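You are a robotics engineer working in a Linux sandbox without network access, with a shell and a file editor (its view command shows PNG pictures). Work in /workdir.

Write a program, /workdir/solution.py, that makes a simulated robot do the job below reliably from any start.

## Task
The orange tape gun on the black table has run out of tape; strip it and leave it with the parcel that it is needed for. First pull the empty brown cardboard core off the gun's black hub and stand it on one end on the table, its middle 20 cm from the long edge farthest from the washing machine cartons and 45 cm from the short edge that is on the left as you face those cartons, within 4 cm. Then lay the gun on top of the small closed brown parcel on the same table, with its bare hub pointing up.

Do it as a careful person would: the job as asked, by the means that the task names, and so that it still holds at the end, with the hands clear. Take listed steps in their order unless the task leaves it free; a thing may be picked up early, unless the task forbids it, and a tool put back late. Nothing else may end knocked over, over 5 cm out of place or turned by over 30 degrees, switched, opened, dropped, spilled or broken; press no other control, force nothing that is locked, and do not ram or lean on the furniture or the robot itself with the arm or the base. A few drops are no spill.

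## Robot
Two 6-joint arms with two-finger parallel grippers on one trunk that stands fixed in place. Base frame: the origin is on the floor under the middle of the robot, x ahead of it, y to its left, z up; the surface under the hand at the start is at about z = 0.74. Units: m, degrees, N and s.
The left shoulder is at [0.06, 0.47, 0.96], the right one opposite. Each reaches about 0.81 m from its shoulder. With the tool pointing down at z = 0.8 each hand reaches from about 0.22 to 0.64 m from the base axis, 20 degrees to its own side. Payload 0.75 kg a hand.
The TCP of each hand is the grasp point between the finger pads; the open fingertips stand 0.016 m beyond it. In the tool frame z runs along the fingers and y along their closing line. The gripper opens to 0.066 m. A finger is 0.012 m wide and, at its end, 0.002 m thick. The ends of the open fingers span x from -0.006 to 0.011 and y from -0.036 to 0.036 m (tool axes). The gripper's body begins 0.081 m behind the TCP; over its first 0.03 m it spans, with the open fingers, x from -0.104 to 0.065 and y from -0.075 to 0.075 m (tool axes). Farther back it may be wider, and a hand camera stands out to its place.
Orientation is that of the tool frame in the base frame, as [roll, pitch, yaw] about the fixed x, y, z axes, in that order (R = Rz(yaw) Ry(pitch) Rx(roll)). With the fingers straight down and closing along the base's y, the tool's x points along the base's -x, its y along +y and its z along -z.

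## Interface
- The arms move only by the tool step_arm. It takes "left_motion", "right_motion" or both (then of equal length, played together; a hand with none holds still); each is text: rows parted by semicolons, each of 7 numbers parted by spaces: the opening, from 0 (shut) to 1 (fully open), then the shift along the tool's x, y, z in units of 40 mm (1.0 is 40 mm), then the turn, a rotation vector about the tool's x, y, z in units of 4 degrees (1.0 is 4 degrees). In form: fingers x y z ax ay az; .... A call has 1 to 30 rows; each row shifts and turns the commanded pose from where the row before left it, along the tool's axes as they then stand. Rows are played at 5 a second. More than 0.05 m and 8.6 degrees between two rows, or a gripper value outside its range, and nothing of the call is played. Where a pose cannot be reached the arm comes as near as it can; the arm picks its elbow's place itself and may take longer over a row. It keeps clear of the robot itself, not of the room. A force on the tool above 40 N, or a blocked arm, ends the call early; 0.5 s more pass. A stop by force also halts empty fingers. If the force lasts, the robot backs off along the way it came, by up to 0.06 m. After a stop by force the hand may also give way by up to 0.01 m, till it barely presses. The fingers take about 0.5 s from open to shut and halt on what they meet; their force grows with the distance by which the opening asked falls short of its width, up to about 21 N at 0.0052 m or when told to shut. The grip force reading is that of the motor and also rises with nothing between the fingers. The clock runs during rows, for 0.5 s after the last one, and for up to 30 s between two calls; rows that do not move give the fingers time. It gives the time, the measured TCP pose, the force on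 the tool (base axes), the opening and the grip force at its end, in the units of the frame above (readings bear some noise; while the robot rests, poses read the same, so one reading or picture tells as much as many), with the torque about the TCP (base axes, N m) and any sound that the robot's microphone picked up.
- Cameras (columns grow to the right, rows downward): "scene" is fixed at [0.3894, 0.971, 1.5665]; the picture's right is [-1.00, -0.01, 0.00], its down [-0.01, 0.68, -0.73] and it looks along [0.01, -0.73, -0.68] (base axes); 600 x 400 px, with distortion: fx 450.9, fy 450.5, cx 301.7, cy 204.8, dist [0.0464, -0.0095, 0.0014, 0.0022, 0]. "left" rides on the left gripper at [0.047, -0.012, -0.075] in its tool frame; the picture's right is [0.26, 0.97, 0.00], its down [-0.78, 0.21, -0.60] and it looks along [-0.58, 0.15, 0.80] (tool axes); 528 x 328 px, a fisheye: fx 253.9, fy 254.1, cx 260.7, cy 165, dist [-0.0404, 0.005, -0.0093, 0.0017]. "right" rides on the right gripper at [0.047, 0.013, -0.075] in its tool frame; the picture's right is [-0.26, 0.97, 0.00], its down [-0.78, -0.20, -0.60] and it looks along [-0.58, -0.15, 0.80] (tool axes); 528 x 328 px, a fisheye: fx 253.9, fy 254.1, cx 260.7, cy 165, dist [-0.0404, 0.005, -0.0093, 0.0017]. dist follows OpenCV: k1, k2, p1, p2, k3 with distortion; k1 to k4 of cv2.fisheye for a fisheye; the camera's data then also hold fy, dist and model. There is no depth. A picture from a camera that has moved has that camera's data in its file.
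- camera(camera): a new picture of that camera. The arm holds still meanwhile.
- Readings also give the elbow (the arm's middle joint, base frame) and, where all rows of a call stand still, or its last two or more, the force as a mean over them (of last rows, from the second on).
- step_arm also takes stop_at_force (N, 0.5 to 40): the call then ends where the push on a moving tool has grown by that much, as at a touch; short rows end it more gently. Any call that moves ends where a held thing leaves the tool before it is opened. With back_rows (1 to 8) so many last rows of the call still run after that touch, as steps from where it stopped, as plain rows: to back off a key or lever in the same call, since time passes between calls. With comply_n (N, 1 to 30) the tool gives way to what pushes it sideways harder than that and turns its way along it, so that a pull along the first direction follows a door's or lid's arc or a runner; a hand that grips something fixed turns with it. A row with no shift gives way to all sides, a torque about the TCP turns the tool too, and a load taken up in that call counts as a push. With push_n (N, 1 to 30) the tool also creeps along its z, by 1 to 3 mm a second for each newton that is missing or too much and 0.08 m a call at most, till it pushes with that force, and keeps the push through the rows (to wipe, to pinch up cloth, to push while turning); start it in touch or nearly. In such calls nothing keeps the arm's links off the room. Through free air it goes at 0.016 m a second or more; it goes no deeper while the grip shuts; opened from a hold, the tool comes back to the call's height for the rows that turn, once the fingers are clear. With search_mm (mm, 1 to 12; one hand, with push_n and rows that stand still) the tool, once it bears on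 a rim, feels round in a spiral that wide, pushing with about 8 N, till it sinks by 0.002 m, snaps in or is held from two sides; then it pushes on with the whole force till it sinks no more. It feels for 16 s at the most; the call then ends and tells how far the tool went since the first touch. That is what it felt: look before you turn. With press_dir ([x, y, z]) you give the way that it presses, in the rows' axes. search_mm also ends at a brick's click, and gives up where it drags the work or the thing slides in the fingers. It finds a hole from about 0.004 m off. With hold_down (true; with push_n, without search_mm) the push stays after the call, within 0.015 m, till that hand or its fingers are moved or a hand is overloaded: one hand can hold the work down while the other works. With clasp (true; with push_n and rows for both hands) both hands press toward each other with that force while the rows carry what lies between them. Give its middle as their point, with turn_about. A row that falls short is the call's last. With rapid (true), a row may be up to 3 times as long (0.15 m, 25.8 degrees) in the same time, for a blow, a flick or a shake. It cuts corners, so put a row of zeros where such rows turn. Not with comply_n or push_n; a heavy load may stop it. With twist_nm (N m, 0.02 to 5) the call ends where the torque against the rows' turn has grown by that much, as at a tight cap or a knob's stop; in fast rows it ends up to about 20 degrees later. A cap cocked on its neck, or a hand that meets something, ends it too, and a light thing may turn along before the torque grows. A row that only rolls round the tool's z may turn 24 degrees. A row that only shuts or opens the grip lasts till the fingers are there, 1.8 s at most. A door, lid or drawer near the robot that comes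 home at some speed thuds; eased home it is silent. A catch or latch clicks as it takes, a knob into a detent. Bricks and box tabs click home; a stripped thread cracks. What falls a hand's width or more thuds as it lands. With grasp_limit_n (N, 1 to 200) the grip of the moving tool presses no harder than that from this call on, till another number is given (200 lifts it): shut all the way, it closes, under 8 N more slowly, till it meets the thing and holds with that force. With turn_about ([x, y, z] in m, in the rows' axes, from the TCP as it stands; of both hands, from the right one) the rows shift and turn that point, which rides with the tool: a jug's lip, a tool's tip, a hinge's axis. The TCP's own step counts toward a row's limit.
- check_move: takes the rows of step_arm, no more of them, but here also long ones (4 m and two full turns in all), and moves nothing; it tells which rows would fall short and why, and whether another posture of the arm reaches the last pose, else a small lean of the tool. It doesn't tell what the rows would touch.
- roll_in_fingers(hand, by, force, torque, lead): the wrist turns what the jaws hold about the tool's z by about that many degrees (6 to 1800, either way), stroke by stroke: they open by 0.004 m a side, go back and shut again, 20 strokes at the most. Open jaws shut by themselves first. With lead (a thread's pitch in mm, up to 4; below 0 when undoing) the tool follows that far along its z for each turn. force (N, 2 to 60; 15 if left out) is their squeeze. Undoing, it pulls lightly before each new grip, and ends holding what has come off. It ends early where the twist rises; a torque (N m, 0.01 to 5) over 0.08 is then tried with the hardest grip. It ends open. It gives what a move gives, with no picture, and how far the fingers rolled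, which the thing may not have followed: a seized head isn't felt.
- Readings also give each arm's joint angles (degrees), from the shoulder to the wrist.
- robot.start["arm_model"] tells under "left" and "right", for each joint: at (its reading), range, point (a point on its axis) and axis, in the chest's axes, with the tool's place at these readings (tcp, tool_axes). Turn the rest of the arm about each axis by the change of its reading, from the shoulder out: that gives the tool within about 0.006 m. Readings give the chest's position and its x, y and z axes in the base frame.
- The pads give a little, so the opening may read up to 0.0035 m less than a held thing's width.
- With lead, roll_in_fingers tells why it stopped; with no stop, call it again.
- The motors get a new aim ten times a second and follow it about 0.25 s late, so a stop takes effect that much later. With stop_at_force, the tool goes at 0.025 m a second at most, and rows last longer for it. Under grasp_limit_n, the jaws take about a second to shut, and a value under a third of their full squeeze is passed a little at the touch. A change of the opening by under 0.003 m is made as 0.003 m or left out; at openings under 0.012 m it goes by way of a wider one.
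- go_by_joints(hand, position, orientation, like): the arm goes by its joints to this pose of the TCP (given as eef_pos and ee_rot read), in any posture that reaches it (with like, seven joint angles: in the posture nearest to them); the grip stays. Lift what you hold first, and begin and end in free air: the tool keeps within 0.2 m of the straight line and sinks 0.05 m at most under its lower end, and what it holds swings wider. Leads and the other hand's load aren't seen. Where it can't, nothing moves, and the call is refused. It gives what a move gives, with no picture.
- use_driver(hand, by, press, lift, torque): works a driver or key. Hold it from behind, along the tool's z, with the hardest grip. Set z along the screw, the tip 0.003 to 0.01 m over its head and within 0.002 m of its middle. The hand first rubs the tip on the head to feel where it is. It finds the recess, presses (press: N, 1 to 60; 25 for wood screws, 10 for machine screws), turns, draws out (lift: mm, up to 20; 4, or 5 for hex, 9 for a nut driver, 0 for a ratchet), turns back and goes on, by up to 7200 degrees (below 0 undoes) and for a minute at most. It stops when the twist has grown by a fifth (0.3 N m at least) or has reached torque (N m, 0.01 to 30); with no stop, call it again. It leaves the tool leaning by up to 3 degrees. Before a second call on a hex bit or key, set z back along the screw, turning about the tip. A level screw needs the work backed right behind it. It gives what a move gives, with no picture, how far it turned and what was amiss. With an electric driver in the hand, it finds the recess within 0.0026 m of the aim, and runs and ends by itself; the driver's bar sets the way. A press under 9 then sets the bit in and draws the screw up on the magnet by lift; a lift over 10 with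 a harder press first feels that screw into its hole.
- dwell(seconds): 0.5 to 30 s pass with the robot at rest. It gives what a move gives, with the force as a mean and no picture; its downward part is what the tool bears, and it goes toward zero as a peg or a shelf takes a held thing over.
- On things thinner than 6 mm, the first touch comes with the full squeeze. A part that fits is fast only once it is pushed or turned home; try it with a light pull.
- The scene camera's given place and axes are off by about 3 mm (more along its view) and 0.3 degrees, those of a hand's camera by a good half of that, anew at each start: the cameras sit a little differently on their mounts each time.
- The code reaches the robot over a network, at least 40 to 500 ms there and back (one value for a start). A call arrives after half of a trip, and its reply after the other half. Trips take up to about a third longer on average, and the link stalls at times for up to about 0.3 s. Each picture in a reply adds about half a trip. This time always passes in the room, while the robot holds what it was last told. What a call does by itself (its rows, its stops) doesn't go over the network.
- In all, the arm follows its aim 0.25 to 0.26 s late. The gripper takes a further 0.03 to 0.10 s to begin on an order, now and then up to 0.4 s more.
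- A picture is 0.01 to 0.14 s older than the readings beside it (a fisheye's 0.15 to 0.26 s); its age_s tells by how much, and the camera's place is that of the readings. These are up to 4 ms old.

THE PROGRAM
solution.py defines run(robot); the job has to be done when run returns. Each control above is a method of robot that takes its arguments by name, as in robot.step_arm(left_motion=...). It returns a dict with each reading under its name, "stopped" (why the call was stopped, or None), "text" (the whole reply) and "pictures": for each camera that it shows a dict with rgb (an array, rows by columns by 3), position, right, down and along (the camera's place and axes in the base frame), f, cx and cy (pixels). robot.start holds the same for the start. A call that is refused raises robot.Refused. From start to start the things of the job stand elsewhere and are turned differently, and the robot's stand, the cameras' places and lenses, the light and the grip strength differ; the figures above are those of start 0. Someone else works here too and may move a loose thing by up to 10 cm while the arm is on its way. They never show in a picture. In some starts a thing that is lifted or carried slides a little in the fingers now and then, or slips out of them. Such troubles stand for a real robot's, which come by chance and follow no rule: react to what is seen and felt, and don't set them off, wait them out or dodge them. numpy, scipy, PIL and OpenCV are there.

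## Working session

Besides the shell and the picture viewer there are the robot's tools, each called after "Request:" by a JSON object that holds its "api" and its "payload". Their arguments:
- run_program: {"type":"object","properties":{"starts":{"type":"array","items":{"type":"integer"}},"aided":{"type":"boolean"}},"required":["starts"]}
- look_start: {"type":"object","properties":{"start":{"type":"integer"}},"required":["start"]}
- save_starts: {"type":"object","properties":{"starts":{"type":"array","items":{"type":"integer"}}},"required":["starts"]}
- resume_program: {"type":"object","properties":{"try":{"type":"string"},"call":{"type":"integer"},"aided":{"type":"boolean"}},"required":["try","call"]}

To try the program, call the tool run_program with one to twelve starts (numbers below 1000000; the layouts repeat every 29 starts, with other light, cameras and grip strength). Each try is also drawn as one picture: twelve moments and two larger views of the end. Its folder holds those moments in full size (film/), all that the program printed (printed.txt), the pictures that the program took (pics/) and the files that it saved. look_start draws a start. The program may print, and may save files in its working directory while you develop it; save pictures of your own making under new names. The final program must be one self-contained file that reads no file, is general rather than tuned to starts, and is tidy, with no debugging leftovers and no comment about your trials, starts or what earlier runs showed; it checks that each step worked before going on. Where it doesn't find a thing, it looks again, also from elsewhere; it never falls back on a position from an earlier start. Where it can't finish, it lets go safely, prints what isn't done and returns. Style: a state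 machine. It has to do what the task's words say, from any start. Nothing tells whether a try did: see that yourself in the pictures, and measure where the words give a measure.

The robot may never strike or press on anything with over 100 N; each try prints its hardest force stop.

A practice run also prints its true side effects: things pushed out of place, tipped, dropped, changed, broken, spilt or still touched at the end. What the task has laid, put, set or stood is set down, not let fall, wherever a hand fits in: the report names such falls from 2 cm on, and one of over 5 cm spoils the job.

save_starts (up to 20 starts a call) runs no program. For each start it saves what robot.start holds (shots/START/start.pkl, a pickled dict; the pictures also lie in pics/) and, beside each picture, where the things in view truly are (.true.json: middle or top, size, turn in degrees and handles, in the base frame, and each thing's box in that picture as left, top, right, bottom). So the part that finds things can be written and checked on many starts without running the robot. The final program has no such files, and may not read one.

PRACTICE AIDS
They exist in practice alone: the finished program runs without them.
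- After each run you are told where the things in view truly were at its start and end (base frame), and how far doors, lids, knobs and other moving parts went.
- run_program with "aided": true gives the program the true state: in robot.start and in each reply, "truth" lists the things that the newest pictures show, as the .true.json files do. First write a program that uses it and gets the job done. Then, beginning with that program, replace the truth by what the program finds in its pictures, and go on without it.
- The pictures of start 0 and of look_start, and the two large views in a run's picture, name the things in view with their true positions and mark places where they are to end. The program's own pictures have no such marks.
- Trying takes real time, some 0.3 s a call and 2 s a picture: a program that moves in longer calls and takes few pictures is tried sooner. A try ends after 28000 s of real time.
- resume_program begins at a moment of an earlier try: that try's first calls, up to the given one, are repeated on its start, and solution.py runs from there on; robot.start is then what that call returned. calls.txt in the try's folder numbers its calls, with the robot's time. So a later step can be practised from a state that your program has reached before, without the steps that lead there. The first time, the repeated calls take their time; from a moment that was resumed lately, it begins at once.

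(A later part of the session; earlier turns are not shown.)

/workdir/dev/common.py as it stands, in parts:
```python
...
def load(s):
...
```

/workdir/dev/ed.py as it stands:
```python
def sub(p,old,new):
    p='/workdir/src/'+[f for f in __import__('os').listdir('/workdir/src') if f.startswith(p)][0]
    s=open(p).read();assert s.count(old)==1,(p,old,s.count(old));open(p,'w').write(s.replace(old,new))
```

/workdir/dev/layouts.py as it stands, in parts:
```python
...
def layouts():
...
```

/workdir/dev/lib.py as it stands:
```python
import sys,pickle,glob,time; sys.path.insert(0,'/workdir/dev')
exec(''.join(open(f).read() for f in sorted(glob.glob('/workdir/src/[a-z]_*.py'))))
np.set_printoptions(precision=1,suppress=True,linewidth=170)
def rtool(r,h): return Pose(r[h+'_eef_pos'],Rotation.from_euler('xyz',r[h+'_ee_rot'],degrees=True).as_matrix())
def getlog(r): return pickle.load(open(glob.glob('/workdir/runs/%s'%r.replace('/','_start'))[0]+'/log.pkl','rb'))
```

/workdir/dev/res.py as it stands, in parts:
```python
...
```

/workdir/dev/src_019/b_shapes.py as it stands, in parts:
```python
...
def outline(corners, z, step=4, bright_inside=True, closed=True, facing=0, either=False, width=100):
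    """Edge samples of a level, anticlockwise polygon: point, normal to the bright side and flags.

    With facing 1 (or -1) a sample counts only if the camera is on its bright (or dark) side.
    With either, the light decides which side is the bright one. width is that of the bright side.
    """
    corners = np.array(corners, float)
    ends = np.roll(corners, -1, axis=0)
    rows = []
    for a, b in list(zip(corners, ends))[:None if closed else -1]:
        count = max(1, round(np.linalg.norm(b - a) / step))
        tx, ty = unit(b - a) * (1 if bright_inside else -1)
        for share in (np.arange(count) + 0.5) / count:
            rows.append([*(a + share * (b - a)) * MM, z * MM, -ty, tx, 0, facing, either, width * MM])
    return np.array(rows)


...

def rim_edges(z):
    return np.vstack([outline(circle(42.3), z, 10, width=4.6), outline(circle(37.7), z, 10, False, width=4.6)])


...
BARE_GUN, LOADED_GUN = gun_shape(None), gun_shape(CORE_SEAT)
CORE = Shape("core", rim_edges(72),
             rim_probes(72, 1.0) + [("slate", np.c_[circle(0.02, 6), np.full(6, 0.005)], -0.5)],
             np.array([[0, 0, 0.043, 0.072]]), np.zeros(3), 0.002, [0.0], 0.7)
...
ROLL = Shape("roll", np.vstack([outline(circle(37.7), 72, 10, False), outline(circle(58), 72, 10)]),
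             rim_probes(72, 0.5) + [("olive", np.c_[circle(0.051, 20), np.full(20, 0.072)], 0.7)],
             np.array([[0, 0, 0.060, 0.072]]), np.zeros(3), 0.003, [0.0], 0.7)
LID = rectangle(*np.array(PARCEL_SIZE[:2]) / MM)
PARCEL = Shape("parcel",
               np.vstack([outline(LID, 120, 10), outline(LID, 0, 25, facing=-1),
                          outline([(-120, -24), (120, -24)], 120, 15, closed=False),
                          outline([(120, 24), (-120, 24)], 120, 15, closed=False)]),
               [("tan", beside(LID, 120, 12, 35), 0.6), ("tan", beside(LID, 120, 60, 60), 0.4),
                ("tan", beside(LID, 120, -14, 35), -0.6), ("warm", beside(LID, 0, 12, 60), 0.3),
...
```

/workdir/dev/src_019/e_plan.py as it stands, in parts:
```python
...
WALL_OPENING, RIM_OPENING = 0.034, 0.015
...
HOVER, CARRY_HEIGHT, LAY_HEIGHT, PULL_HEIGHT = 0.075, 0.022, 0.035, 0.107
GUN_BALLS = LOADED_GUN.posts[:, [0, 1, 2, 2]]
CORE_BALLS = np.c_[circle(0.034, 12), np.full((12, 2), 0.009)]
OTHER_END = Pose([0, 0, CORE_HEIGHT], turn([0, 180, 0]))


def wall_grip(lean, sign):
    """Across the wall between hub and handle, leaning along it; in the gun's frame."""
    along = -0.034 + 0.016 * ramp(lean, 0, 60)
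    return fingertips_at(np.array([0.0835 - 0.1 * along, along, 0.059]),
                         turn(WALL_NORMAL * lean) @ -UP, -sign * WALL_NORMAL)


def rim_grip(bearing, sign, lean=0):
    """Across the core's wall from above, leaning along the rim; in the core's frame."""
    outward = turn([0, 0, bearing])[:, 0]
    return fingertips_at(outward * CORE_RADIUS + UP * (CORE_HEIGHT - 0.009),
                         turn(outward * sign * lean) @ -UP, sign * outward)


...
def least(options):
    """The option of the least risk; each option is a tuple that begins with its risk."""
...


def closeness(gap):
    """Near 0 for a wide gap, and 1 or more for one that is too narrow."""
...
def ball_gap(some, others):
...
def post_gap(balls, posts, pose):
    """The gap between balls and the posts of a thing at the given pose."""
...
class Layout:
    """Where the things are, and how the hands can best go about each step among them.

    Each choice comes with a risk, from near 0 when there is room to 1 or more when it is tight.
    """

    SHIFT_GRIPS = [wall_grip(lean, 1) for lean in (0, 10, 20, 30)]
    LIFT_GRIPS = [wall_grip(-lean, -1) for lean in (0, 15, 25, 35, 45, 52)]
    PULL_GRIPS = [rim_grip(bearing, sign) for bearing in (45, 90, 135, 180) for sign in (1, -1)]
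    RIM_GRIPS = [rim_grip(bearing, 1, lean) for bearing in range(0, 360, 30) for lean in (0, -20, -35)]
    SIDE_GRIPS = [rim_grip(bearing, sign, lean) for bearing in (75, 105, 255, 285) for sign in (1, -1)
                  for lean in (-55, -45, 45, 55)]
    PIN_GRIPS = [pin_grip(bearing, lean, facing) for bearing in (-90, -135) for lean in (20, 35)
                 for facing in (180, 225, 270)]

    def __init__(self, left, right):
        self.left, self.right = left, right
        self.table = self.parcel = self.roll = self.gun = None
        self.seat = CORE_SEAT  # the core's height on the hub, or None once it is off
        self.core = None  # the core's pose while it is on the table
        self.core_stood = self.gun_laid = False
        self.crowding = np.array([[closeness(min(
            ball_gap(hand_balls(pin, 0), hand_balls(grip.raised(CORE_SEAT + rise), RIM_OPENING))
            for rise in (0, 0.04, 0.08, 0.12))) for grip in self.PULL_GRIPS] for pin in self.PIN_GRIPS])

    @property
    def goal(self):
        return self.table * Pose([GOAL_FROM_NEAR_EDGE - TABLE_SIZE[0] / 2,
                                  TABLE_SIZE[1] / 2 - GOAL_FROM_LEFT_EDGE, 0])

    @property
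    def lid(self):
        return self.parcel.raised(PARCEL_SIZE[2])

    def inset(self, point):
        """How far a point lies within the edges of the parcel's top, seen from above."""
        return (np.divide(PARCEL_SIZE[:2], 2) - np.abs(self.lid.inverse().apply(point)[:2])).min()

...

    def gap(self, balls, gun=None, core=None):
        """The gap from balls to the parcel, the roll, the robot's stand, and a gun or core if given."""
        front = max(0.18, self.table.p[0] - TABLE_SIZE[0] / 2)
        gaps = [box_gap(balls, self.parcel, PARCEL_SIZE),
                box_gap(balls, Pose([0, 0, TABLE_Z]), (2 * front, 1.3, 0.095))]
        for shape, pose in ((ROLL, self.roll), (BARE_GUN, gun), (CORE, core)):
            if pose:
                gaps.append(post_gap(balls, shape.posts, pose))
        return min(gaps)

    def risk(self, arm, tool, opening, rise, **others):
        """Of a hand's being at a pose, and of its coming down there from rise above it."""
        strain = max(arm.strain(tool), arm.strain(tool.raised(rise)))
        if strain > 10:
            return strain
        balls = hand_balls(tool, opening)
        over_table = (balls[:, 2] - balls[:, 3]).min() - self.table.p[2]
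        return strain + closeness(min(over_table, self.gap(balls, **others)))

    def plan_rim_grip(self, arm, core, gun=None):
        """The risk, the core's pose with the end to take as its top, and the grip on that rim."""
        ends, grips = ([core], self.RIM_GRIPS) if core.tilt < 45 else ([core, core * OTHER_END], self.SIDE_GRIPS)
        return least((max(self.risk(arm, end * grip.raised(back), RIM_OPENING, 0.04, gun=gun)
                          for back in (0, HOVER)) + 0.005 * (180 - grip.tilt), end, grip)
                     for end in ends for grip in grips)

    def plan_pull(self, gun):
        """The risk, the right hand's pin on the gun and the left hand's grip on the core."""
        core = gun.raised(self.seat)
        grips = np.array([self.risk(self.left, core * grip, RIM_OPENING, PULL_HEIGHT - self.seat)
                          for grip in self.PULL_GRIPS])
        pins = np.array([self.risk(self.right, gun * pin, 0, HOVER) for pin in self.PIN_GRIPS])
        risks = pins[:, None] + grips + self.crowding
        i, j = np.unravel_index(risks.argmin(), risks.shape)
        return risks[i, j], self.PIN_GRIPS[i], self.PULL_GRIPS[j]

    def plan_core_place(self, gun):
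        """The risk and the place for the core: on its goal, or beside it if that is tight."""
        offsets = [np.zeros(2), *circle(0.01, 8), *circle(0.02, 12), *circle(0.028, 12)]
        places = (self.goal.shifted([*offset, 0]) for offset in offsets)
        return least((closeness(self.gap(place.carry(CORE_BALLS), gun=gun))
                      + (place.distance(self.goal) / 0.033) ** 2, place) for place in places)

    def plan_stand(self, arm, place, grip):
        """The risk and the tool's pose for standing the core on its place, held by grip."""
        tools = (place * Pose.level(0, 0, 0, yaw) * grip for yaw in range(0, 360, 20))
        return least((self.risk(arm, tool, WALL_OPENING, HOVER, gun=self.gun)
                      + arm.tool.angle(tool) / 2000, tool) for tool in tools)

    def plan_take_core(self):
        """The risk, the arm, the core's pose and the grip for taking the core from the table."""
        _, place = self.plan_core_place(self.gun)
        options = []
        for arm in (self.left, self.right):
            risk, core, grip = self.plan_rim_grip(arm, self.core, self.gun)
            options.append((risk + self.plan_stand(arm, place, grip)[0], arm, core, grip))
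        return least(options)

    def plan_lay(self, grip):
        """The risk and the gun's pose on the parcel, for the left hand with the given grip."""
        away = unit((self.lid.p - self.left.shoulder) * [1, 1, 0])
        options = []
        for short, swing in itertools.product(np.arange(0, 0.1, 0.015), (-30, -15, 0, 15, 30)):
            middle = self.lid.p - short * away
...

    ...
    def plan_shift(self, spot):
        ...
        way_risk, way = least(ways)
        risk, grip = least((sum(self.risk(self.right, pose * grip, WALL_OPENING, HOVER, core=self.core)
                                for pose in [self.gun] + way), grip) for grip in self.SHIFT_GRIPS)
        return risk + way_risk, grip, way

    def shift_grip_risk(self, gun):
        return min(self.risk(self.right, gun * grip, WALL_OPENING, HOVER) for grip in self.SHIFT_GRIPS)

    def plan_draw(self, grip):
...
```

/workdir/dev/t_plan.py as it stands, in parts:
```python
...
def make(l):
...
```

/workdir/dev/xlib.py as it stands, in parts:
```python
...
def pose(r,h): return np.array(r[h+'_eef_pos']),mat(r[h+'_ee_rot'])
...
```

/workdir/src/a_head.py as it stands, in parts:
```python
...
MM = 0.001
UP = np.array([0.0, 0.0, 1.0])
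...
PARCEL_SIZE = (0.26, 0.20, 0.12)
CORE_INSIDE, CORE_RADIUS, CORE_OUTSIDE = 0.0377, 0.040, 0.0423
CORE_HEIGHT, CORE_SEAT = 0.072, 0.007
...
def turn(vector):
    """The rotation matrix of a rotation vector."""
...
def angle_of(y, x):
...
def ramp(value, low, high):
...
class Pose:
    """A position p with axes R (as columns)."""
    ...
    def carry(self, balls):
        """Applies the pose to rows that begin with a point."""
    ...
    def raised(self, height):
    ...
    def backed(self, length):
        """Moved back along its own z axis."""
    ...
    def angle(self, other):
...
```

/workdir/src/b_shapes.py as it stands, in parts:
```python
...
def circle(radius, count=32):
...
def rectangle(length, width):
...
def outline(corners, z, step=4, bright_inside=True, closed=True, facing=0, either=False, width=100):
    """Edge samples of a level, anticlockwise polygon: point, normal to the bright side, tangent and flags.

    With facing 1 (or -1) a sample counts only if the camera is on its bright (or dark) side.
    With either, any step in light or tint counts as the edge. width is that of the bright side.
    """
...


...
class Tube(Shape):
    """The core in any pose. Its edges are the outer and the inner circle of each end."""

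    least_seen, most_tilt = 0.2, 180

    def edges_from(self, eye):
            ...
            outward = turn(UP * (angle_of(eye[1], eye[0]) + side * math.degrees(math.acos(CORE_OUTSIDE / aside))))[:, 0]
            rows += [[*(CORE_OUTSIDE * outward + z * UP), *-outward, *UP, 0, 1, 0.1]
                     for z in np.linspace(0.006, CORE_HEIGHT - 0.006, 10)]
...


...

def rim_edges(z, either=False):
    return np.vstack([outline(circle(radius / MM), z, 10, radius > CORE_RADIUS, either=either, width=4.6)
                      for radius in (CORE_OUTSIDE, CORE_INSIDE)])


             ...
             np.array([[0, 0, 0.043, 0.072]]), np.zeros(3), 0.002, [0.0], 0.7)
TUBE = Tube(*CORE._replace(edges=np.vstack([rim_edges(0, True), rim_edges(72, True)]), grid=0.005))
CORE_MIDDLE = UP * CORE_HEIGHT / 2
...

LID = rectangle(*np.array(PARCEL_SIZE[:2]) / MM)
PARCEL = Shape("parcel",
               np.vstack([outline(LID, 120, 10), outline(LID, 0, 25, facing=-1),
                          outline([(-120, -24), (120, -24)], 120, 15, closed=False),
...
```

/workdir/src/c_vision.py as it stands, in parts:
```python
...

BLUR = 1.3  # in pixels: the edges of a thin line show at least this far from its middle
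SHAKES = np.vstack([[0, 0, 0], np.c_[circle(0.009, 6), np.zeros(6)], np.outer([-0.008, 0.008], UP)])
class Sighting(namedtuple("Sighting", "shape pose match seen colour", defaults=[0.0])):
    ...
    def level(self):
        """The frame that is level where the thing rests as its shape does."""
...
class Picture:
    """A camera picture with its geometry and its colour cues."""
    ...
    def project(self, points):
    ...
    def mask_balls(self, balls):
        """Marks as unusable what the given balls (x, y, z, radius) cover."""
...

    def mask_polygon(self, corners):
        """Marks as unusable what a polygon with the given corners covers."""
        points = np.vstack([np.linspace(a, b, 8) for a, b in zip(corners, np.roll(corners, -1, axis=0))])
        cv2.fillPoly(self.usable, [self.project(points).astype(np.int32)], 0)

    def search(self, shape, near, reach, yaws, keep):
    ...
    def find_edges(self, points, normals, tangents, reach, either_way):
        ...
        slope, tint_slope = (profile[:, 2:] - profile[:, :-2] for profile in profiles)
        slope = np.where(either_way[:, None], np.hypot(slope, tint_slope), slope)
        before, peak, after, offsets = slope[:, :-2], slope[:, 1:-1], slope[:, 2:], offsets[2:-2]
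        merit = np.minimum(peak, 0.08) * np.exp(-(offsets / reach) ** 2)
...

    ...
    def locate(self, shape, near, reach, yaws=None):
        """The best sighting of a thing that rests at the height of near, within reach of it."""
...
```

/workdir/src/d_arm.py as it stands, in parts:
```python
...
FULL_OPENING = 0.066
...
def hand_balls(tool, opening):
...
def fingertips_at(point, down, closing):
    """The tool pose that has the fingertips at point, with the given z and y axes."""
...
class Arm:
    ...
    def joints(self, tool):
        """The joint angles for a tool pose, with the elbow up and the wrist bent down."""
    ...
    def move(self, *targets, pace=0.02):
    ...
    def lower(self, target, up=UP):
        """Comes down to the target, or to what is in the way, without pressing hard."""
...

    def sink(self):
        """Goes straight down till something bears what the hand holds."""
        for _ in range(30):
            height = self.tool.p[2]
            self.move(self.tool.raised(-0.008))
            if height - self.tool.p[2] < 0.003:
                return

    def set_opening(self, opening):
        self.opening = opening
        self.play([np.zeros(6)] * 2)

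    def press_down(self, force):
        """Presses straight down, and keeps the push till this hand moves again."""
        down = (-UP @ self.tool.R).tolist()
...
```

View /workdir/dev/z.png

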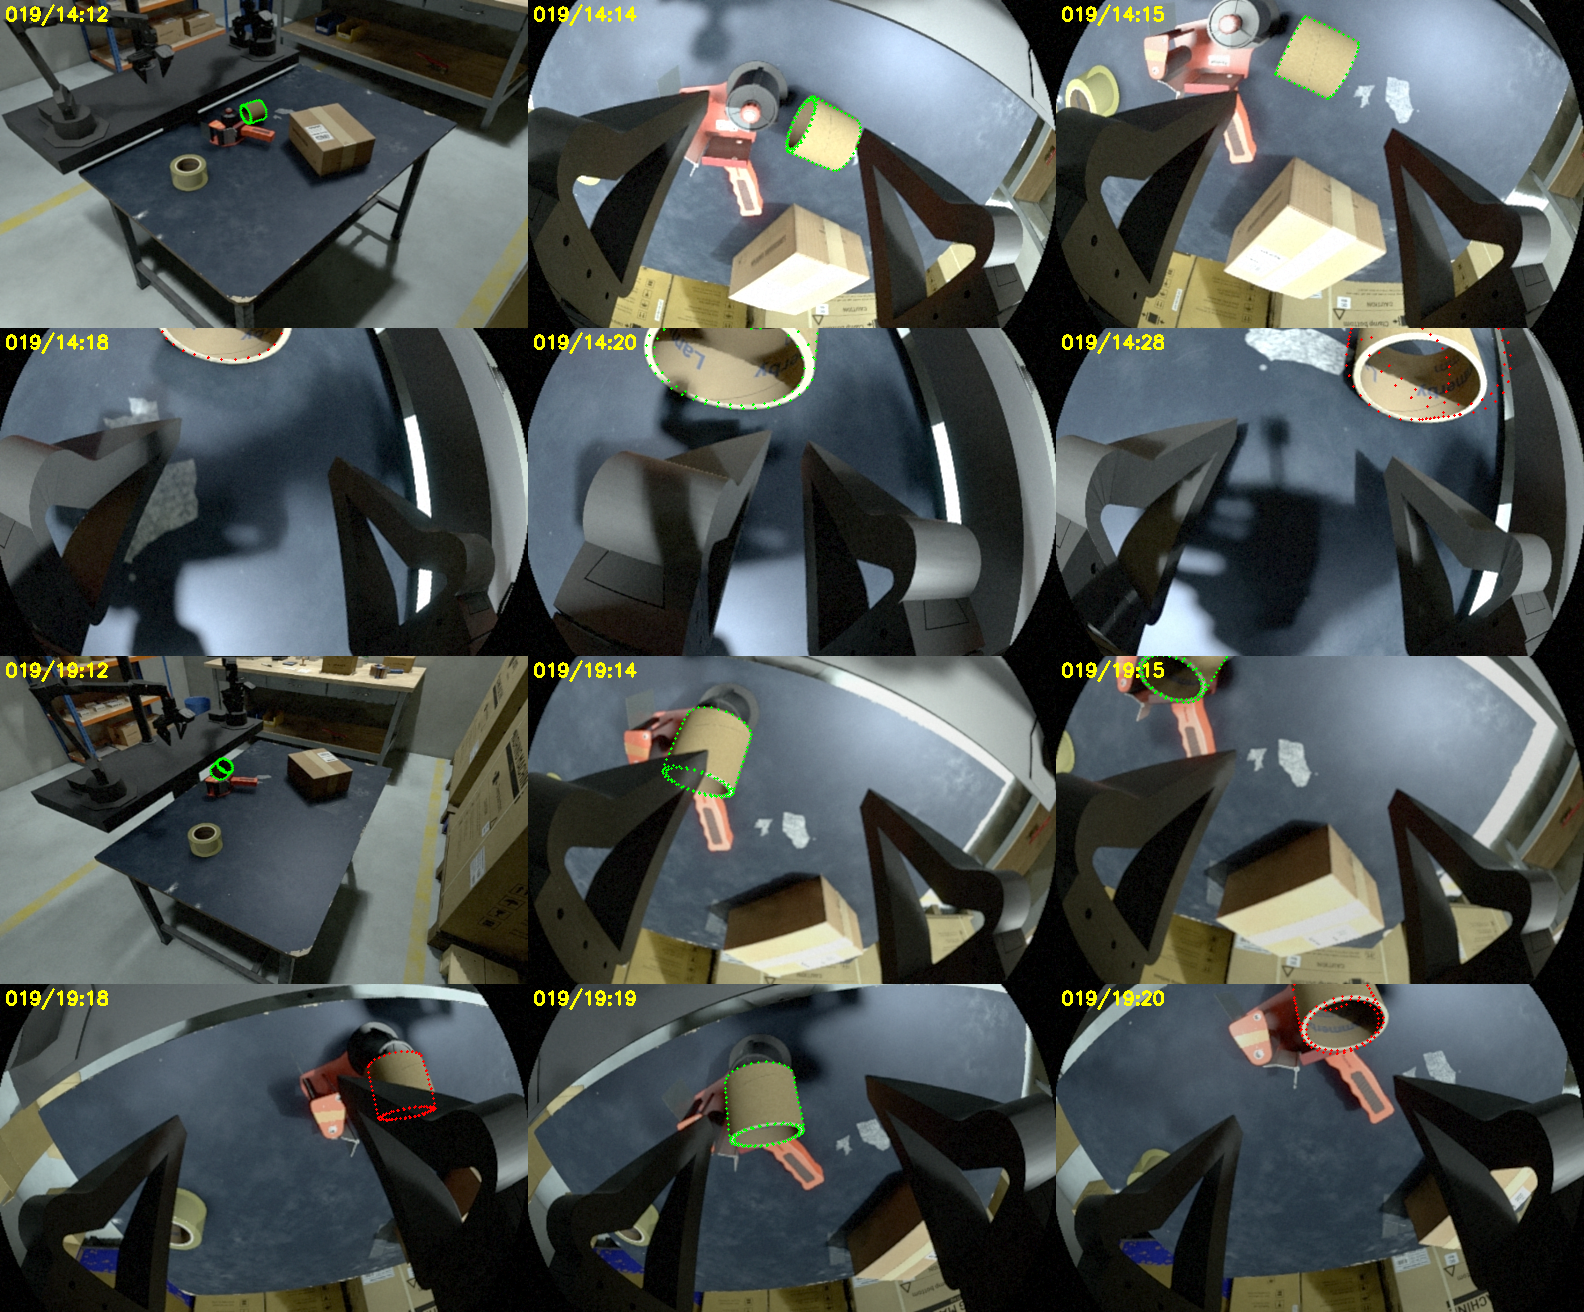

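```bash
cd /workdir; cat > /tmp/e2.py <<'EOF'
exec(open('dev/ed.py').read())
sub('c','''        slope = np.where(either_way[:, None], np.hypot(slope, tint_slope), slope)
''','''        slope = np.where(either_way[:, None], np.abs(slope), np.maximum(slope, TINT * tint_slope))
''')
sub('c','BLUR = 1.3','TINT = 1.0\nBLUR = 1.3')
sub('b','''def rim_edges(z, either=False):
    return np.vstack([outline(circle(radius / MM), z, 10, radius > CORE_RADIUS, either=either, width=4.6)''','''def rim_edges(z):
    return np.vstack([outline(circle(radius / MM), z, 10, radius > CORE_RADIUS, width=4.6)''')
sub('b','np.vstack([rim_edges(0, True), rim_edges(72, True)])','np.vstack([rim_edges(0), rim_edges(72)])')
sub('b','*UP, 0, 1, 0.1]','*UP, 0, 0, 0.1]')
sub('b','With either, any step in light or tint counts as the edge.','With either, the light decides which side is the bright one.')
EOF
python3 /tmp/e2.py; python3 dev/t_tube.py 019/14:12-33 019/19:12-23 | grep -v "c0\.[0-4]"
cat > dev/t_reg.py <<'EOF'
exec(open('dev/lib.py').read())
from common import load
wrap=lambda a,m:(a+m/2)%m-m/2
for TINT in (0.,1.):
  R=[]
  for s in range(0,40):
    d,T=load(s);pic=Picture(d['pictures']['scene'])
    O=np.array(T['orange gun brake knob']['pivot']);c=O+[.103,.128,0];c[2]=.74
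    g=pic.locate(LOADED_GUN,c,[.4,.6]);p=pic.locate(PARCEL,c,[.35,.55]);r=pic.locate(ROLL,c,[.35,.55]);P=T['parcel']
    e=lambda s,t:1000*np.hypot(*(s.pose.p-t)[:2])
    f=pic.locate(LOADED_GUN,np.r_[P['centre'][:2],.86],.14)
    pic.mask_balls(np.array([[*O[:2],.8,.06],[*r.pose.p[:2],.8,.06]]));fc=pic.locate(CORE,c,[.35,.55])
    R.append([e(g,O),g.match*100,e(p,P['centre']),p.match*100,r.match*100,f.match*100,fc.match*100])
  R=np.array(R);print(TINT,'gun e,m parcel e,m roll m, false gun, false core');print(R.mean(0),R.min(0),R.max(0),sep='\n')
EOF
python3 dev/t_reg.py
```

```text
019/14 12 scene m0.63 s0.49 c0.89 BAD tilt 90 az 76 90 [-26.3  22.7 -19.8] 1.2s
019/14 13 left m0.37 s0.16 c0.67 BAD tilt 86 az 160 90 [388.  477.2  72. ] 1.0s
019/14 14 left m0.74 s0.54 c1.00 ok  tilt 89 az 77 90 [-6.9 -4.4 -1.3] 1.0s
019/14 15 left m1.00 s0.39 c1.00 ok  tilt 90 az 78 90 [ 0.3 -3.5 -2.7] 1.0s
019/14 17 left m0.89 s0.69 c1.00 ok  tilt 88 az 79 90 [ 12.2  14.6 -14.5] 1.0s
019/14 19 scene m0.66 s0.52 c0.95 BAD tilt 90 az 76 90 [-21.3  18.2 -16.1] 1.2s
019/14 20 left m0.93 s0.37 c0.52 ok  tilt 86 az 77 90 [ -5.4   2.4 -13. ] 1.1s
019/14 21 scene m0.49 s0.39 c0.91 BAD tilt 67 az 136 52 [-28.9  29.2 -36.8] 1.1s
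019/14 22 scene m0.72 s0.61 c0.94 ok  tilt 85 az 112 90 [-12.7   8.7  -8. ] 1.2s
019/14 23 left m0.83 s0.32 c1.00 ok  tilt 90 az 114 90 [-0.2 -0.8  0.7] 1.1s
019/14 24 left m0.36 s0.26 c0.71 BAD tilt 35 az 91 90 [-62.5 292.8  70.2] 0.6s
019/14 25 left m0.74 s0.57 c1.00 ok  tilt 89 az 112 90 [-4.9 -1.6 -4.1] 0.6s
019/14 27 left m0.97 s0.75 c1.00 ok  tilt 87 az 113 90 [  7.9  14.1 -11. ] 1.2s
019/14 28 left m0.52 s0.11 c0.66 BAD tilt 23 az 16 90 [-13.9  23.6  12.5] 1.2s
019/14 29 scene m0.80 s0.67 c0.94 ok  tilt 86 az 111 90 [-8.6  4.7 -4.5] 1.2s
019/14 30 left m0.92 s0.30 c0.93 ok  tilt 85 az 110 90 [-1.2 -4.3 -3.8] 1.7s
019/14 31 left m0.93 s0.35 c0.92 ok  tilt 85 az 112 90 [-10.9   0.7  -3.7] 1.3s
019/14 32 scene m0.61 s0.52 c0.98 BAD tilt 88 az 119 90 [ 28.5 -37.2  31. ] 1.2s
019/19 12 scene m0.74 s0.63 c0.74 ok  tilt 54 az 159 42 [-68.1  90.6 -47.1] 1.2s
019/19 13 left m0.75 s0.28 c0.97 ok  tilt 42 az 177 42 [-10.   -2.9   0.6] 1.1s
019/19 14 left m0.79 s0.36 c0.75 ok  tilt 42 az 176 42 [-1.8 -0.8  1.8] 1.1s
019/19 15 left m0.77 s0.35 c0.62 ok  tilt 43 az 176 42 [-6.   4.2  2.7] 1.0s
019/19 16 left m0.26 s0.22 c0.62 BAD tilt 41 az 61 42 [437.8 516.   21.8] 1.1s
019/19 17 left m0.36 s0.30 c0.50 BAD tilt 52 az 9 42 [393.7 564.4 -38.4] 1.1s
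019/19 19 right m0.86 s0.66 c0.97 ok  tilt 42 az 0 42 [  4.  -18.6   0.9] 1.2s
019/19 20 right m0.92 s0.57 c0.85 ok  tilt 43 az 179 42 [  0.8 -13.1  -0.3] 1.1s
0.0 gun e,m parcel e,m roll m, false gun, false core
[ 7.8 94.4  8.  90.1 94.  19.7 44.6]
[ 2.  77.   0.4 78.9 14.  10.7 31.8]
[ 18.5  98.8  16.6  98.1 100.   42.4  59.1]
1.0 gun e,m parcel e,m roll m, false gun, false core
[ 7.8 94.3  8.  92.  94.1 21.2 47.8]
[ 1.8 76.7  0.4 83.6 19.2 11.1 36.4]
[ 18.5  98.9  16.4  98.5 100.   46.3  59.4]
```

```bash
cd /workdir; sed -i 's/^TINT = 1.0$//; s/TINT \* tint_slope/tint_slope/' src/c_vision.py; head -8 src/c_vision.py; python3 dev/res.py 019 | cut -c1-420; python3 dev/res.py 016 | cut -c1-300; grep -h "lower left" runs/019_start*/trace.txt | cut -c1-120 | head -40; cat > dev/t_elbow.py <<'EOF'
import sys; sys.argv=sys.argv[:1]
exec(open('/workdir/dev/t_plan.py').read().split("if __name__")[0])
for l in layouts():
    w=make(l);print(l['s'],w.gun.p[:2],[int(R.joints(w.gun*wall_grip(a,1))[2]) for a in(0,15,30,45,55)],[round(min(w.risk(R,w.gun*wall_grip(a,1),WALL_OPENING,HOVER),9),2) for a in(0,15,30,45,55)])
EOF
python3 dev/t_elbow.py
```

```text
# ---------------------------------------------------------------- finding things in pictures


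BLUR = 1.3  # in pixels: the edges of a thin line show at least this far from its middle
SHAKES = np.vstack([[0, 0, 0], np.c_[circle(0.009, 6), np.zeros(6)], np.outer([-0.008, 0.008], UP)])


class Sighting(namedtuple("Sighting", "shape pose match seen colour", defaults=[0.0])):
019_start5 |pick_gun shift_gun! shift_gun |PULL stand_core! |pick_core stand_core |LAY |finish | carry tilt [28] max shift 13
019_start6 |SHIFT |PULL stand_core |LAY |lift_gun! |lift_gun choose lift_gun lay_gun! lay_gun! lay_gun check_gun |finish | carry tilt [4, 1, 3] max shift 25
019_start10 |pick_gun shift_gun! shift_gun! shift_gun! shift_gun! shift_gun! shift_gun! shift_gun! shift_gun! shift_gun! shift_gun! shift_gun! shift_gun! shift_gun |PULL! give_up clear_hands | carry tilt [] max shift 8
019_start11 |SHIFT |PULL stand_core |LAY |finish | carry tilt [28] max shift 11
019_start12 |SHIFT |PULL stand_core |LAY |finish | carry tilt [11] max shift 8
019_start14 |pick_gun shift_gun! shift_gun! shift_gun |PULL stand_core! survey search choose pick_core stand_core survey search choose pick_core! survey search! survey search! survey search! survey search! survey search! survey search! survey search! survey search! survey search! give_up clear_hands | carry tilt [] max shift 10
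019_start18 |SHIFT |PULL stand_core |LAY |finish | carry tilt [4] max shift 16
019_start19 |SHIFT |PULL stand_core! survey search! survey search! |pick_core! survey search! |pick_core! |pick_core! survey search! survey search! survey search! |pick_core! survey search! |pick_core! give_up clear_hands | carry tilt [] max shift 9
016_start5 |pick_gun shift_gun! shift_gun |PULL stand_core |LAY |finish | carry tilt [30] max shift 13
016_start6 |pick_gun! |pick_gun! |pick_gun! |pick_gun! |pick_gun! |pick_gun! |pick_gun! |pick_gun! |pick_gun! give_up clear_hands | carry tilt [] max shift 0
016_start13 |draw_gun |pick_gun shift_gun! shift_gun |PULL stand_core |LAY |finish | carry tilt [12] max shift 22
016_start18 |pick_gun! |SHIFT |PULL stand_core |LAY |lift_gun lay_gun! lay_gun! lay_gun! lay_gun! lay_gun! lay_gun! lay_gun! lay_gun! give_up clear_hands | carry tilt [6, 7, 6, 3, 3] max shift 16
     lower left [ 0.7 -1.1 -0.6] F [ 1.6 -3.7  5.9] q [-63.  37.  79.   1.  62.  70.]
     lower left [-0.3 -0.1  3.4] F [  4.5 -15.4  15.7] q [-72.  49.  57.   1.  73. -89.]
     lower left [-2.5 -1.8  1.6] F [  1.4 -10.7  14.4] q [-63.  34.  86.   0.  58. -83.]
     lower left [0.7 0.  1. ] F [ 1.  -3.3  6.1] q [-63.  47.  72.  -9.  25.  12.]
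     lower left [0.8 0.5 9.7] F [-11.4   9.4   1.3] q [-39.  26.  83.  25.  43. -48.]
     lower left [ 0.6 -0.8  4.6] F [ 5.  -8.  19.1] q [-64.  43.  69.   1.  70. -93.]
     lower left [2.1 0.1 6.1] F [ 0.5  4.4 21.6] q [-50.  27.  99.   2.  55. -77.]
     lower left [-0.6 -1.  -0.2] F [-4.9  3.7  9.5] q [-49.  53.  70. -69.  41. 102.]
     lower left [0.7 1.2 2.8] F [-17.7  14.1   0.2] q [-35.  42.  66.  51.  36. -69.]
     lower left [-0.6 -0.9  2.7] F [ 1.4 -6.5 12.4] q [-63.  37.  80.   2.  61.  71.]
     lower left [ 0.7 -0.2 -0.1] F [-10.1   6.9   5.9] q [-29.  33. 115. -66.  53. -59.]
     lower left [-15.3  -7.8  28. ] F [ 8.1 -8.  16.7] q [ -24.   28.  108.  -55.   61. -174.]
     lower left [-0.1 -0.8  3.7] F [ 0.7 -0.3 15.1] q [ -70.   46.   62.    2.   72. -103.]
     lower left [ 0.4 -2.2  2. ] F [-9.8 13.4  3.5] q [-54.  35.  86.   2.  60. -80.]
     lower left [1.5 1.2 0.2] F [ 0.9 -0.8  7. ] q [-57.  52.  66. -51.  36.  77.]
     lower left [-1.2 -0.6  3.2] F [-17.4  16.5  -2.9] q [-38.  44.  58.  21.  36. -28.]
     lower left [ 1.3 -2.8  3.9] F [-7.5 18.1  8.1] q [-65.  44.  66.  -1.  70. -63.]
     lower left [-0.5 -2.   3.1] F [ 4.2 -9.6 17.6] q [-61.  39.  76.  -2.  64.  72.]
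     lower left [-0.3 -0.7  0.3] F [-0.1 -0.8  5.2] q [-48.  30.  94.  -2.  55. -17.]
     lower left [0.1 0.3 0.4] F [ 1.4 -1.4  6.2] q [-36.  22. 110.  -3.  48.  -4.]
     lower left [-0.9 -1.1  0.5] F [ 3.  -1.6  6. ] q [-46.  43.  86. -69.  25.  93.]
     lower left [ 1.3 -1.5  7.8] F [15.3 -6.2  8.4] q [-22.  42.  62.  21.  31. -29.]
     lower left [ 1.5 -1.   3. ] F [0.2 1.7 9.3] q [-66.  45.  64.  -4.  70. -47.]
     lower left [ 0.9 -1.2  1.6] F [ 5.1 -3.4 11.3] q [-54.  30.  93.  -5.  56. -32.]
     lower left [0.8 0.3 0.7] F [ 4.4 -5.3  5.7] q [-55.  51.  69. -64.  38.  90.]
     lower left [-0.7 -0.7 -1.5] F [-1.6  0.4  1.3] q [-38.  42.  61.  12.  33. -24.]
     lower left [ 2.1  2.5 -0.6] F [14.4 -8.8  7.7] q [-39.  42.  64.   2.  23. -26.]
     lower left [-2.7 -0.4 -1.4] F [ 5.6 -4.1 -0.6] q [-39.  40.  65.  22.  29. -31.]
0 [ 0.45 -0.18] [63, 71, 76, 79, 79] [np.float64(0.07), np.float64(0.04), np.float64(0.03), np.float64(0.06), np.float64(0.11)]
1 [ 0.4  -0.13] [69, 78, 85, 89, 90] [np.float64(0.04), np.float64(0.02), np.float64(0.02), np.float64(0.06), np.float64(0.12)]
2 [ 0.4  -0.13] [69, 78, 85, 89, 90] [np.float64(0.04), np.float64(0.02), np.float64(0.02), np.float64(0.06), np.float64(0.12)]
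3 [ 0.4  -0.08] [56, 68, 77, 83, 85] [np.float64(0.17), np.float64(0.04), np.float64(0.02), np.float64(0.05), np.float64(0.1)]
4 [ 0.45 -0.08] [28, 49, 60, 67, 69] [9, np.float64(0.38), np.float64(0.09), np.float64(0.07), np.float64(0.11)]
5 [ 0.45 -0.08] [28, 49, 60, 67, 69] [9, np.float64(0.38), np.float64(0.09), np.float64(0.07), np.float64(0.11)]
6 [ 0.4  -0.23] [87, 92, 95, 97, 97] [np.float64(0.01), np.float64(0.02), np.float64(0.04), np.float64(0.1), np.float64(0.18)]
7 [ 0.45 -0.18] [63, 71, 76, 79, 79] [np.float64(0.07), np.float64(0.04), np.float64(0.03), np.float64(0.06), np.float64(0.11)]
8 [ 0.45 -0.18] [63, 71, 76, 79, 79] [np.float64(0.07), np.float64(0.04), np.float64(0.03), np.float64(0.06), np.float64(0.11)]
9 [ 0.45 -0.13] [51, 62, 69, 74, 75] [np.float64(0.33), np.float64(0.08), np.float64(0.04), np.float64(0.06), np.float64(0.1)]
10 [ 0.45 -0.08] [28, 49, 60, 67, 69] [9, np.float64(0.38), np.float64(0.09), np.float64(0.07), np.float64(0.11)]
11 [ 0.4  -0.28] [93, 96, 98, 98, 97] [np.float64(0.01), np.float64(0.02), np.float64(0.05), np.float64(0.12), np.float64(0.2)]
12 [ 0.45 -0.18] [63, 71, 76, 79, 79] [np.float64(0.07), np.float64(0.04), np.float64(0.03), np.float64(0.06), np.float64(0.11)]
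13 [ 0.55 -0.13] [11, 11, 11, 11, 11] [9, 9, 9, 9, 9]
14 [ 0.45 -0.08] [28, 49, 60, 67, 69] [9, np.float64(0.38), np.float64(0.09), np.float64(0.07), np.float64(0.11)]
15 [ 0.4  -0.13] [69, 78, 85, 89, 90] [np.float64(0.04), np.float64(0.02), np.float64(0.02), np.float64(0.06), np.float64(0.12)]
16 [ 0.45 -0.18] [63, 71, 76, 79, 79] [np.float64(0.07), np.float64(0.04), np.float64(0.03), np.float64(0.06), np.float64(0.11)]
17 [ 0.45 -0.08] [28, 49, 60, 67, 69] [9, np.float64(0.38), np.float64(0.09), np.float64(0.07), np.float64(0.11)]
18 [ 0.45 -0.23] [72, 77, 81, 82, 82] [np.float64(0.03), np.float64(0.02), np.float64(0.03), np.float64(0.07), np.float64(0.13)]
19 [ 0.5  -0.23] [52, 58, 62, 64, 63] [np.float64(0.28), np.float64(0.12), np.float64(0.08), np.float64(0.11), np.float64(0.17)]
20 [ 0.45 -0.23] [72, 77, 81, 82, 82] [np.float64(0.03), np.float64(0.02), np.float64(0.03), np.float64(0.07), np.float64(0.13)]
21 [ 0.4  -0.23] [87, 92, 95, 97, 97] [np.float64(0.01), np.float64(0.02), np.float64(0.04), np.float64(0.1), np.float64(0.18)]
22 [ 0.4  -0.23] [87, 92, 95, 97, 97] [np.float64(0.01), np.float64(0.02), np.float64(0.04), np.float64(0.1), np.float64(0.18)]
23 [ 0.4  -0.23] [87, 92, 95, 97, 97] [np.float64(0.01), np.float64(0.02), np.float64(0.04), np.float64(0.1), np.float64(0.18)]
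24 [ 0.5  -0.08] [11, 11, 32, 44, 47] [9, 9, np.float64(3.97), np.float64(0.68), np.float64(0.75)]
25 [ 0.4  -0.13] [69, 78, 85, 89, 90] [np.float64(0.04), np.float64(0.02), np.float64(0.02), np.float64(0.06), np.float64(0.12)]
26 [ 0.5  -0.08] [11, 11, 32, 44, 47] [9, 9, np.float64(3.97), np.float64(0.68), np.float64(0.75)]
27 [ 0.4  -0.23] [87, 92, 95, 97, 97] [np.float64(0.01), np.float64(0.02), np.float64(0.04), np.float64(0.1), np.float64(0.18)]
28 [ 0.45 -0.13] [51, 62, 69, 74, 75] [np.float64(0.33), np.float64(0.08), np.float64(0.04), np.float64(0.06), np.float64(0.1)]
```

```bash
cd /workdir; cat > /tmp/e3.py <<'EOF'
exec(open('dev/ed.py').read())
sub('c','pictures\n\n\nBLUR','pictures\n\nBLUR')
sub('c','''    def mask_polygon(self, corners):
        """Marks as unusable what a polygon with the given corners covers."""
        points = np.vstack([np.linspace(a, b, 8) for a, b in zip(corners, np.roll(corners, -1, axis=0))])
        cv2.fillPoly(self.usable, [self.project(points).astype(np.int32)], 0)
''','''    def mask_hull(self, corners):
        """Marks as unusable what a body with the given corners covers."""
        points = np.vstack([np.linspace(a, b, 8) for a, b in itertools.combinations(corners, 2)])
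        cv2.fillConvexPoly(self.usable, cv2.convexHull(self.project(points).astype(np.int32)), 0)
''')
sub('b','''TUBE = Tube(*CORE._replace(edges=np.vstack([rim_edges(0), rim_edges(72)]), grid=0.005))
CORE_MIDDLE = UP * CORE_HEIGHT / 2
''','''TUBE = Tube(*CORE._replace(edges=np.vstack([rim_edges(0), rim_edges(72)]), grid=0.005, least_match=0.65))
CORE_MIDDLE = UP * CORE_HEIGHT / 2
OTHER_END = Pose(2 * CORE_MIDDLE, turn([0, 180, 0]))
''')
sub('b','least_seen, most_tilt = 0.2, 180','least_seen, most_tilt = 0.24, 180')
sub('b','''LID = rectangle(*np.array(PARCEL_SIZE[:2]) / MM)
''','''LID = rectangle(*np.array(PARCEL_SIZE[:2]) / MM)
PARCEL_CORNERS = np.array([[x, y, z] for z in (0, 120) for x, y in LID]) * MM
''')
# ---- arm
sub('d','''    def sink(self):
        """Goes straight down till something bears what the hand holds."""
        for _ in range(30):
            height = self.tool.p[2]
            self.move(self.tool.raised(-0.008))
            if height - self.tool.p[2] < 0.003:
                return
''','''    def sink(self):
        """Goes straight down till something bears what the hand holds."""
        for _ in range(30):
            height = self.tool.p[2]
            self.move(self.tool.raised(-0.008))
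            if height - self.tool.p[2] < 0.003:
                return

    def put_down(self, target):
        """Lowers what the hand holds to where it should touch, and on till it does."""
        self.lower(target)
        if self.tool.p[2] < target.p[2] + 0.003:
            self.sink()
''')
# ---- plan
sub('e','''CORE_BALLS = np.c_[circle(0.034, 12), np.full((12, 2), 0.009)]
OTHER_END = Pose([0, 0, CORE_HEIGHT], turn([0, 180, 0]))
''','''CORE_BALLS = np.array([[x, y, z, 0.009] for z in np.linspace(0.009, 0.063, 4) for x, y in circle(0.034, 12)])
''')
sub('e','along = -0.034 + 0.016 * ramp(lean, 0, 60)','along = -0.021 + 0.006 * math.tan(math.radians(lean))  # over the gun\'s centre of mass')
sub('e','''def rim_grip(bearing, sign, lean=0):
    """Across the core's wall from above, leaning along the rim; in the core's frame."""
    outward = turn([0, 0, bearing])[:, 0]
    return fingertips_at(outward * CORE_RADIUS + UP * (CORE_HEIGHT - 0.009),
                         turn(outward * sign * lean) @ -UP, sign * outward)
''','''def rim_grip(bearing, sign, lean, length):
    """With that length of the fingers across the core's wall, leaning along the rim; in the core's frame."""
    outward = turn([0, 0, bearing])[:, 0]
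    down = turn(outward * sign * lean) @ -UP
    middle = outward * CORE_RADIUS + UP * (CORE_HEIGHT + down[2] * length / 2)
    return fingertips_at(middle + down * length / 2, down, sign * outward)
''')
sub('e','''    SHIFT_GRIPS = [wall_grip(lean, 1) for lean in (0, 10, 20, 30)]''','''    SHIFT_GRIPS = [wall_grip(lean, 1) for lean in (0, 15, 30, 45)]''')
sub('e','''    PULL_GRIPS = [rim_grip(bearing, sign) for bearing in (45, 90, 135, 180) for sign in (1, -1)]
    RIM_GRIPS = [rim_grip(bearing, 1, lean) for bearing in range(0, 360, 30) for lean in (0, -20, -35)]
    SIDE_GRIPS = [rim_grip(bearing, sign, lean) for bearing in (75, 105, 255, 285) for sign in (1, -1)
                  for lean in (-55, -45, 45, 55)]
''','''    # On the hub, the core leaves room for only the ends of the fingers.
    PULL_GRIPS = [rim_grip(bearing, sign, 0, 0.009) for bearing in (45, 90, 135, 180) for sign in (1, -1)]
    DRAW_GRIPS = [rim_grip(bearing, 1, lean, 0.008) for bearing in range(0, 360, 30) for lean in (0, -20, -35)]
    RIM_GRIPS = [rim_grip(0, sign, lean, 0.017) for sign in (1, -1) for lean in (0, -20, -35, -50, 35, 50)]
''')
sub('e','''        self.core = None  # the core's pose while it is on the table''','''        self.core = None  # the core's pose while it is off the hub and known''')
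sub('e','''    def gap(self, balls''','''    @property
    def core_stands(self):
        return bool(self.core) and self.core.tilt < 12 and self.core.p[2] < self.table.p[2] + 0.025

    def gap(self, balls''')
sub('e','''        for shape, pose in ((ROLL, self.roll), (BARE_GUN, gun), (CORE, core)):
            if pose:
                gaps.append(post_gap(balls, shape.posts, pose))
        return min(gaps)
''','''        gaps += [post_gap(balls, shape.posts, pose) for shape, pose in ((ROLL, self.roll), (BARE_GUN, gun)) if pose]
        if core:
            gaps.append(ball_gap(balls, core.carry(CORE_BALLS)))
        return min(gaps)

    def over_table(self, balls):
        return (balls[:, 2] - balls[:, 3]).min() - self.table.p[2]
''')
s=open('src/e_plan.py').read()
a=s.index('    def risk(self');b=s.index('    def plan_pull(')
s=s[:a]+'''    def risk(self, arm, tool, opening, rise, **others):
        """Of a hand's coming along its fingers to a pose, and of its going up from there by rise."""
        hover = tool.backed(HOVER)
        strain = max(arm.strain(pose) for pose in (tool, hover, tool.raised(rise)))
        if strain > 10:
            return strain
        balls = np.vstack([hand_balls(tool, opening), hand_balls(hover, FULL_OPENING)])
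        return strain + closeness(min(self.over_table(balls), self.gap(balls, **others)))

    def plan_view(self, point):
        """The risk, the arm and the tool's pose for a look at a point from above."""
        options = []
        for arm, lean in itertools.product((self.left, self.right), (0, 15, 30)):
            x, y, _ = point - arm.shoulder
            axes = turn(UP * angle_of(y, x)) @ turn([0, 180 - lean, 0])
            tool = Pose(point, axes) * Pose([0.04, 0, -0.21])
            options.append((arm.strain(tool) + lean / 100, arm, tool))
        return least(options)

'''+s[b:]
open('src/e_plan.py','w').write(s)
sub('e','self.gap(place.carry(CORE_BALLS), gun=gun)','self.gap(place.carry(CORE_BALLS[:12]), gun=gun)')
sub('e','''    def plan_stand(self, arm, place, grip):
        """The risk and the tool's pose for standing the core on its place, held by grip."""
        tools = (place * Pose.level(0, 0, 0, yaw) * grip for yaw in range(0, 360, 20))
        return least((self.risk(arm, tool, WALL_OPENING, HOVER, gun=self.gun)
                      + arm.tool.angle(tool) / 2000, tool) for tool in tools)

    def plan_take_core(self):
        """The risk, the arm, the core's pose and the grip for taking the core from the table."""
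        _, place = self.plan_core_place(self.gun)
        options = []
        for arm in (self.left, self.right):
            risk, core, grip = self.plan_rim_grip(arm, self.core, self.gun)
            options.append((risk + self.plan_stand(arm, place, grip)[0], arm, core, grip))
        return least(options)
''','''    def plan_stand(self, arm, place, grip):
        """The risk and the tool's pose for standing the core on its place, held by grip."""
        joints = arm.joints(arm.tool)
        tools = (place * Pose.level(0, 0, 0, yaw) * grip for yaw in range(0, 360, 20))
        return least((self.risk(arm, tool, WALL_OPENING, HOVER, gun=self.gun)
                      + np.abs(arm.joints(tool) - joints).max() / 1500, tool) for tool in tools)

    def plan_take_core(self):
        """The risk, the arm, the core's pose with the end to take as its top, and the grip on that rim."""
        _, place = self.plan_core_place(self.gun)
        ends = [end for end in (self.core, self.core * OTHER_END) if end.tilt < 115]
        cores = [end * Pose.level(0, 0, 0, spin) for end in ends for spin in range(0, 360, 15)]
        options = []
        for arm, grip in itertools.product((self.left, self.right), self.RIM_GRIPS):
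            # The camera sees the core best where the fingers lean away from its side.
            grip_risk = self.plan_stand(arm, place, grip)[0] + 0.004 * (180 - grip.tilt) + 0.2 * (grip.R[2, 0] < -0.1)
            options += [(self.risk(arm, core * grip, RIM_OPENING, 0.06, gun=self.gun) + grip_risk, arm, core, grip)
                        for core in cores]
        return least(options)
''')
sub('e','''        for short, swing in itertools''','''        for short, swing in itertools''')
sub('e','''        risk, grip = least((sum(self.risk(self.right, pose * grip, WALL_OPENING, HOVER, core=self.core)
                                for pose in [self.gun] + way), grip) for grip in self.SHIFT_GRIPS)
        return risk + way_risk, grip, way

    def shift_grip_risk(self, gun):
        return min(self.risk(self.right, gun * grip, WALL_OPENING, HOVER) for grip in self.SHIFT_GRIPS)
''','''        risk, grip = least((sum(self.shift_risk(pose, grip) for pose in [self.gun] + way), grip)
                           for grip in self.SHIFT_GRIPS)
        return risk + way_risk, grip, way

    def shift_risk(self, gun, grip):
        """Of the right hand's sliding the gun; a stretched arm would be stopped by its own friction."""
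        stretch = math.exp((50 - self.right.joints(gun * grip)[2]) / 8)
        return stretch + self.risk(self.right, gun * grip, WALL_OPENING, HOVER, core=self.core)

    def shift_grip_risk(self, gun):
        return min(self.shift_risk(gun, grip) for grip in self.SHIFT_GRIPS)

    def plan_draw_grip(self):
        """The risk and the right hand's grip on the core for drawing the gun."""
        core = self.gun.raised(self.seat)
        return least((self.risk(self.right, core * grip, RIM_OPENING, HOVER) + 0.005 * (180 - grip.tilt), grip)
                     for grip in self.DRAW_GRIPS)
''')
EOF
python3 /tmp/e3.py; cat > /tmp/t.py <<'EOF'
exec(open('dev/lib.py').read())
np.set_printoptions(precision=2)
for g in Layout.RIM_GRIPS[:6]: print(g.p*1000,g.R[:,0],g.R[:,2])
posts=np.vstack([LOADED_GUN.posts[:7],LOADED_GUN.posts[-1:]])
for g in Layout.SHIFT_GRIPS+Layout.LIFT_GRIPS: print(round(180-g.tilt),g.R[:,0],g.R[:,2],[round(1000*post_gap(hand_balls(g.backed(b),o),p,Pose([0,0,0]))) for p in (posts,posts[:7]) for b,o in ((0,WALL_OPENING),(.035,WALL_OPENING),(.075,FULL_OPENING))])
EOF
python3 /tmp/t.py
```

```text
[40.  -4.5 71. ] [-0.  1.  0.] [ 0.  0. -1.]
[40.   -1.66 72.6 ] [ 0.    0.94 -0.34] [ 0.   -0.34 -0.94]
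[40.    0.62 73.76] [ 0.    0.82 -0.57] [ 0.   -0.57 -0.82]
[40.    2.85 74.8 ] [ 0.    0.64 -0.77] [ 0.   -0.77 -0.64]
[40.   -7.99 68.6 ] [-0.    0.82  0.57] [ 0.    0.57 -0.82]
[40.   -8.64 67.91] [-0.    0.64  0.77] [ 0.    0.77 -0.64]
0 [ 0.1 -1.   0. ] [ 0.  0. -1.] [10, 28, 57, 28, 43, 58]
15 [ 0.1  -0.96 -0.26] [-0.03  0.26 -0.97] [12, 31, 58, 25, 35, 59]
30 [ 0.09 -0.86 -0.5 ] [-0.05  0.5  -0.87] [13, 26, 44, 17, 26, 44]
45 [ 0.07 -0.7  -0.71] [-0.07  0.7  -0.71] [8, 11, 28, 8, 11, 28]
0 [-0.1  1.   0. ] [ 0.  0. -1.] [12, 29, 57, 26, 42, 58]
15 [-0.1   0.96 -0.26] [ 0.03 -0.26 -0.97] [8, 25, 51, 27, 41, 51]
25 [-0.09  0.9  -0.42] [ 0.04 -0.42 -0.91] [4, 22, 47, 23, 38, 47]
35 [-0.08  0.82 -0.57] [ 0.06 -0.57 -0.82] [0, 20, 42, 19, 35, 43]
45 [-0.07  0.7  -0.71] [ 0.07 -0.7  -0.71] [-3, 15, 33, 16, 33, 40]
52 [-0.06  0.61 -0.79] [ 0.08 -0.78 -0.62] [-4, 11, 27, 15, 33, 39]
```

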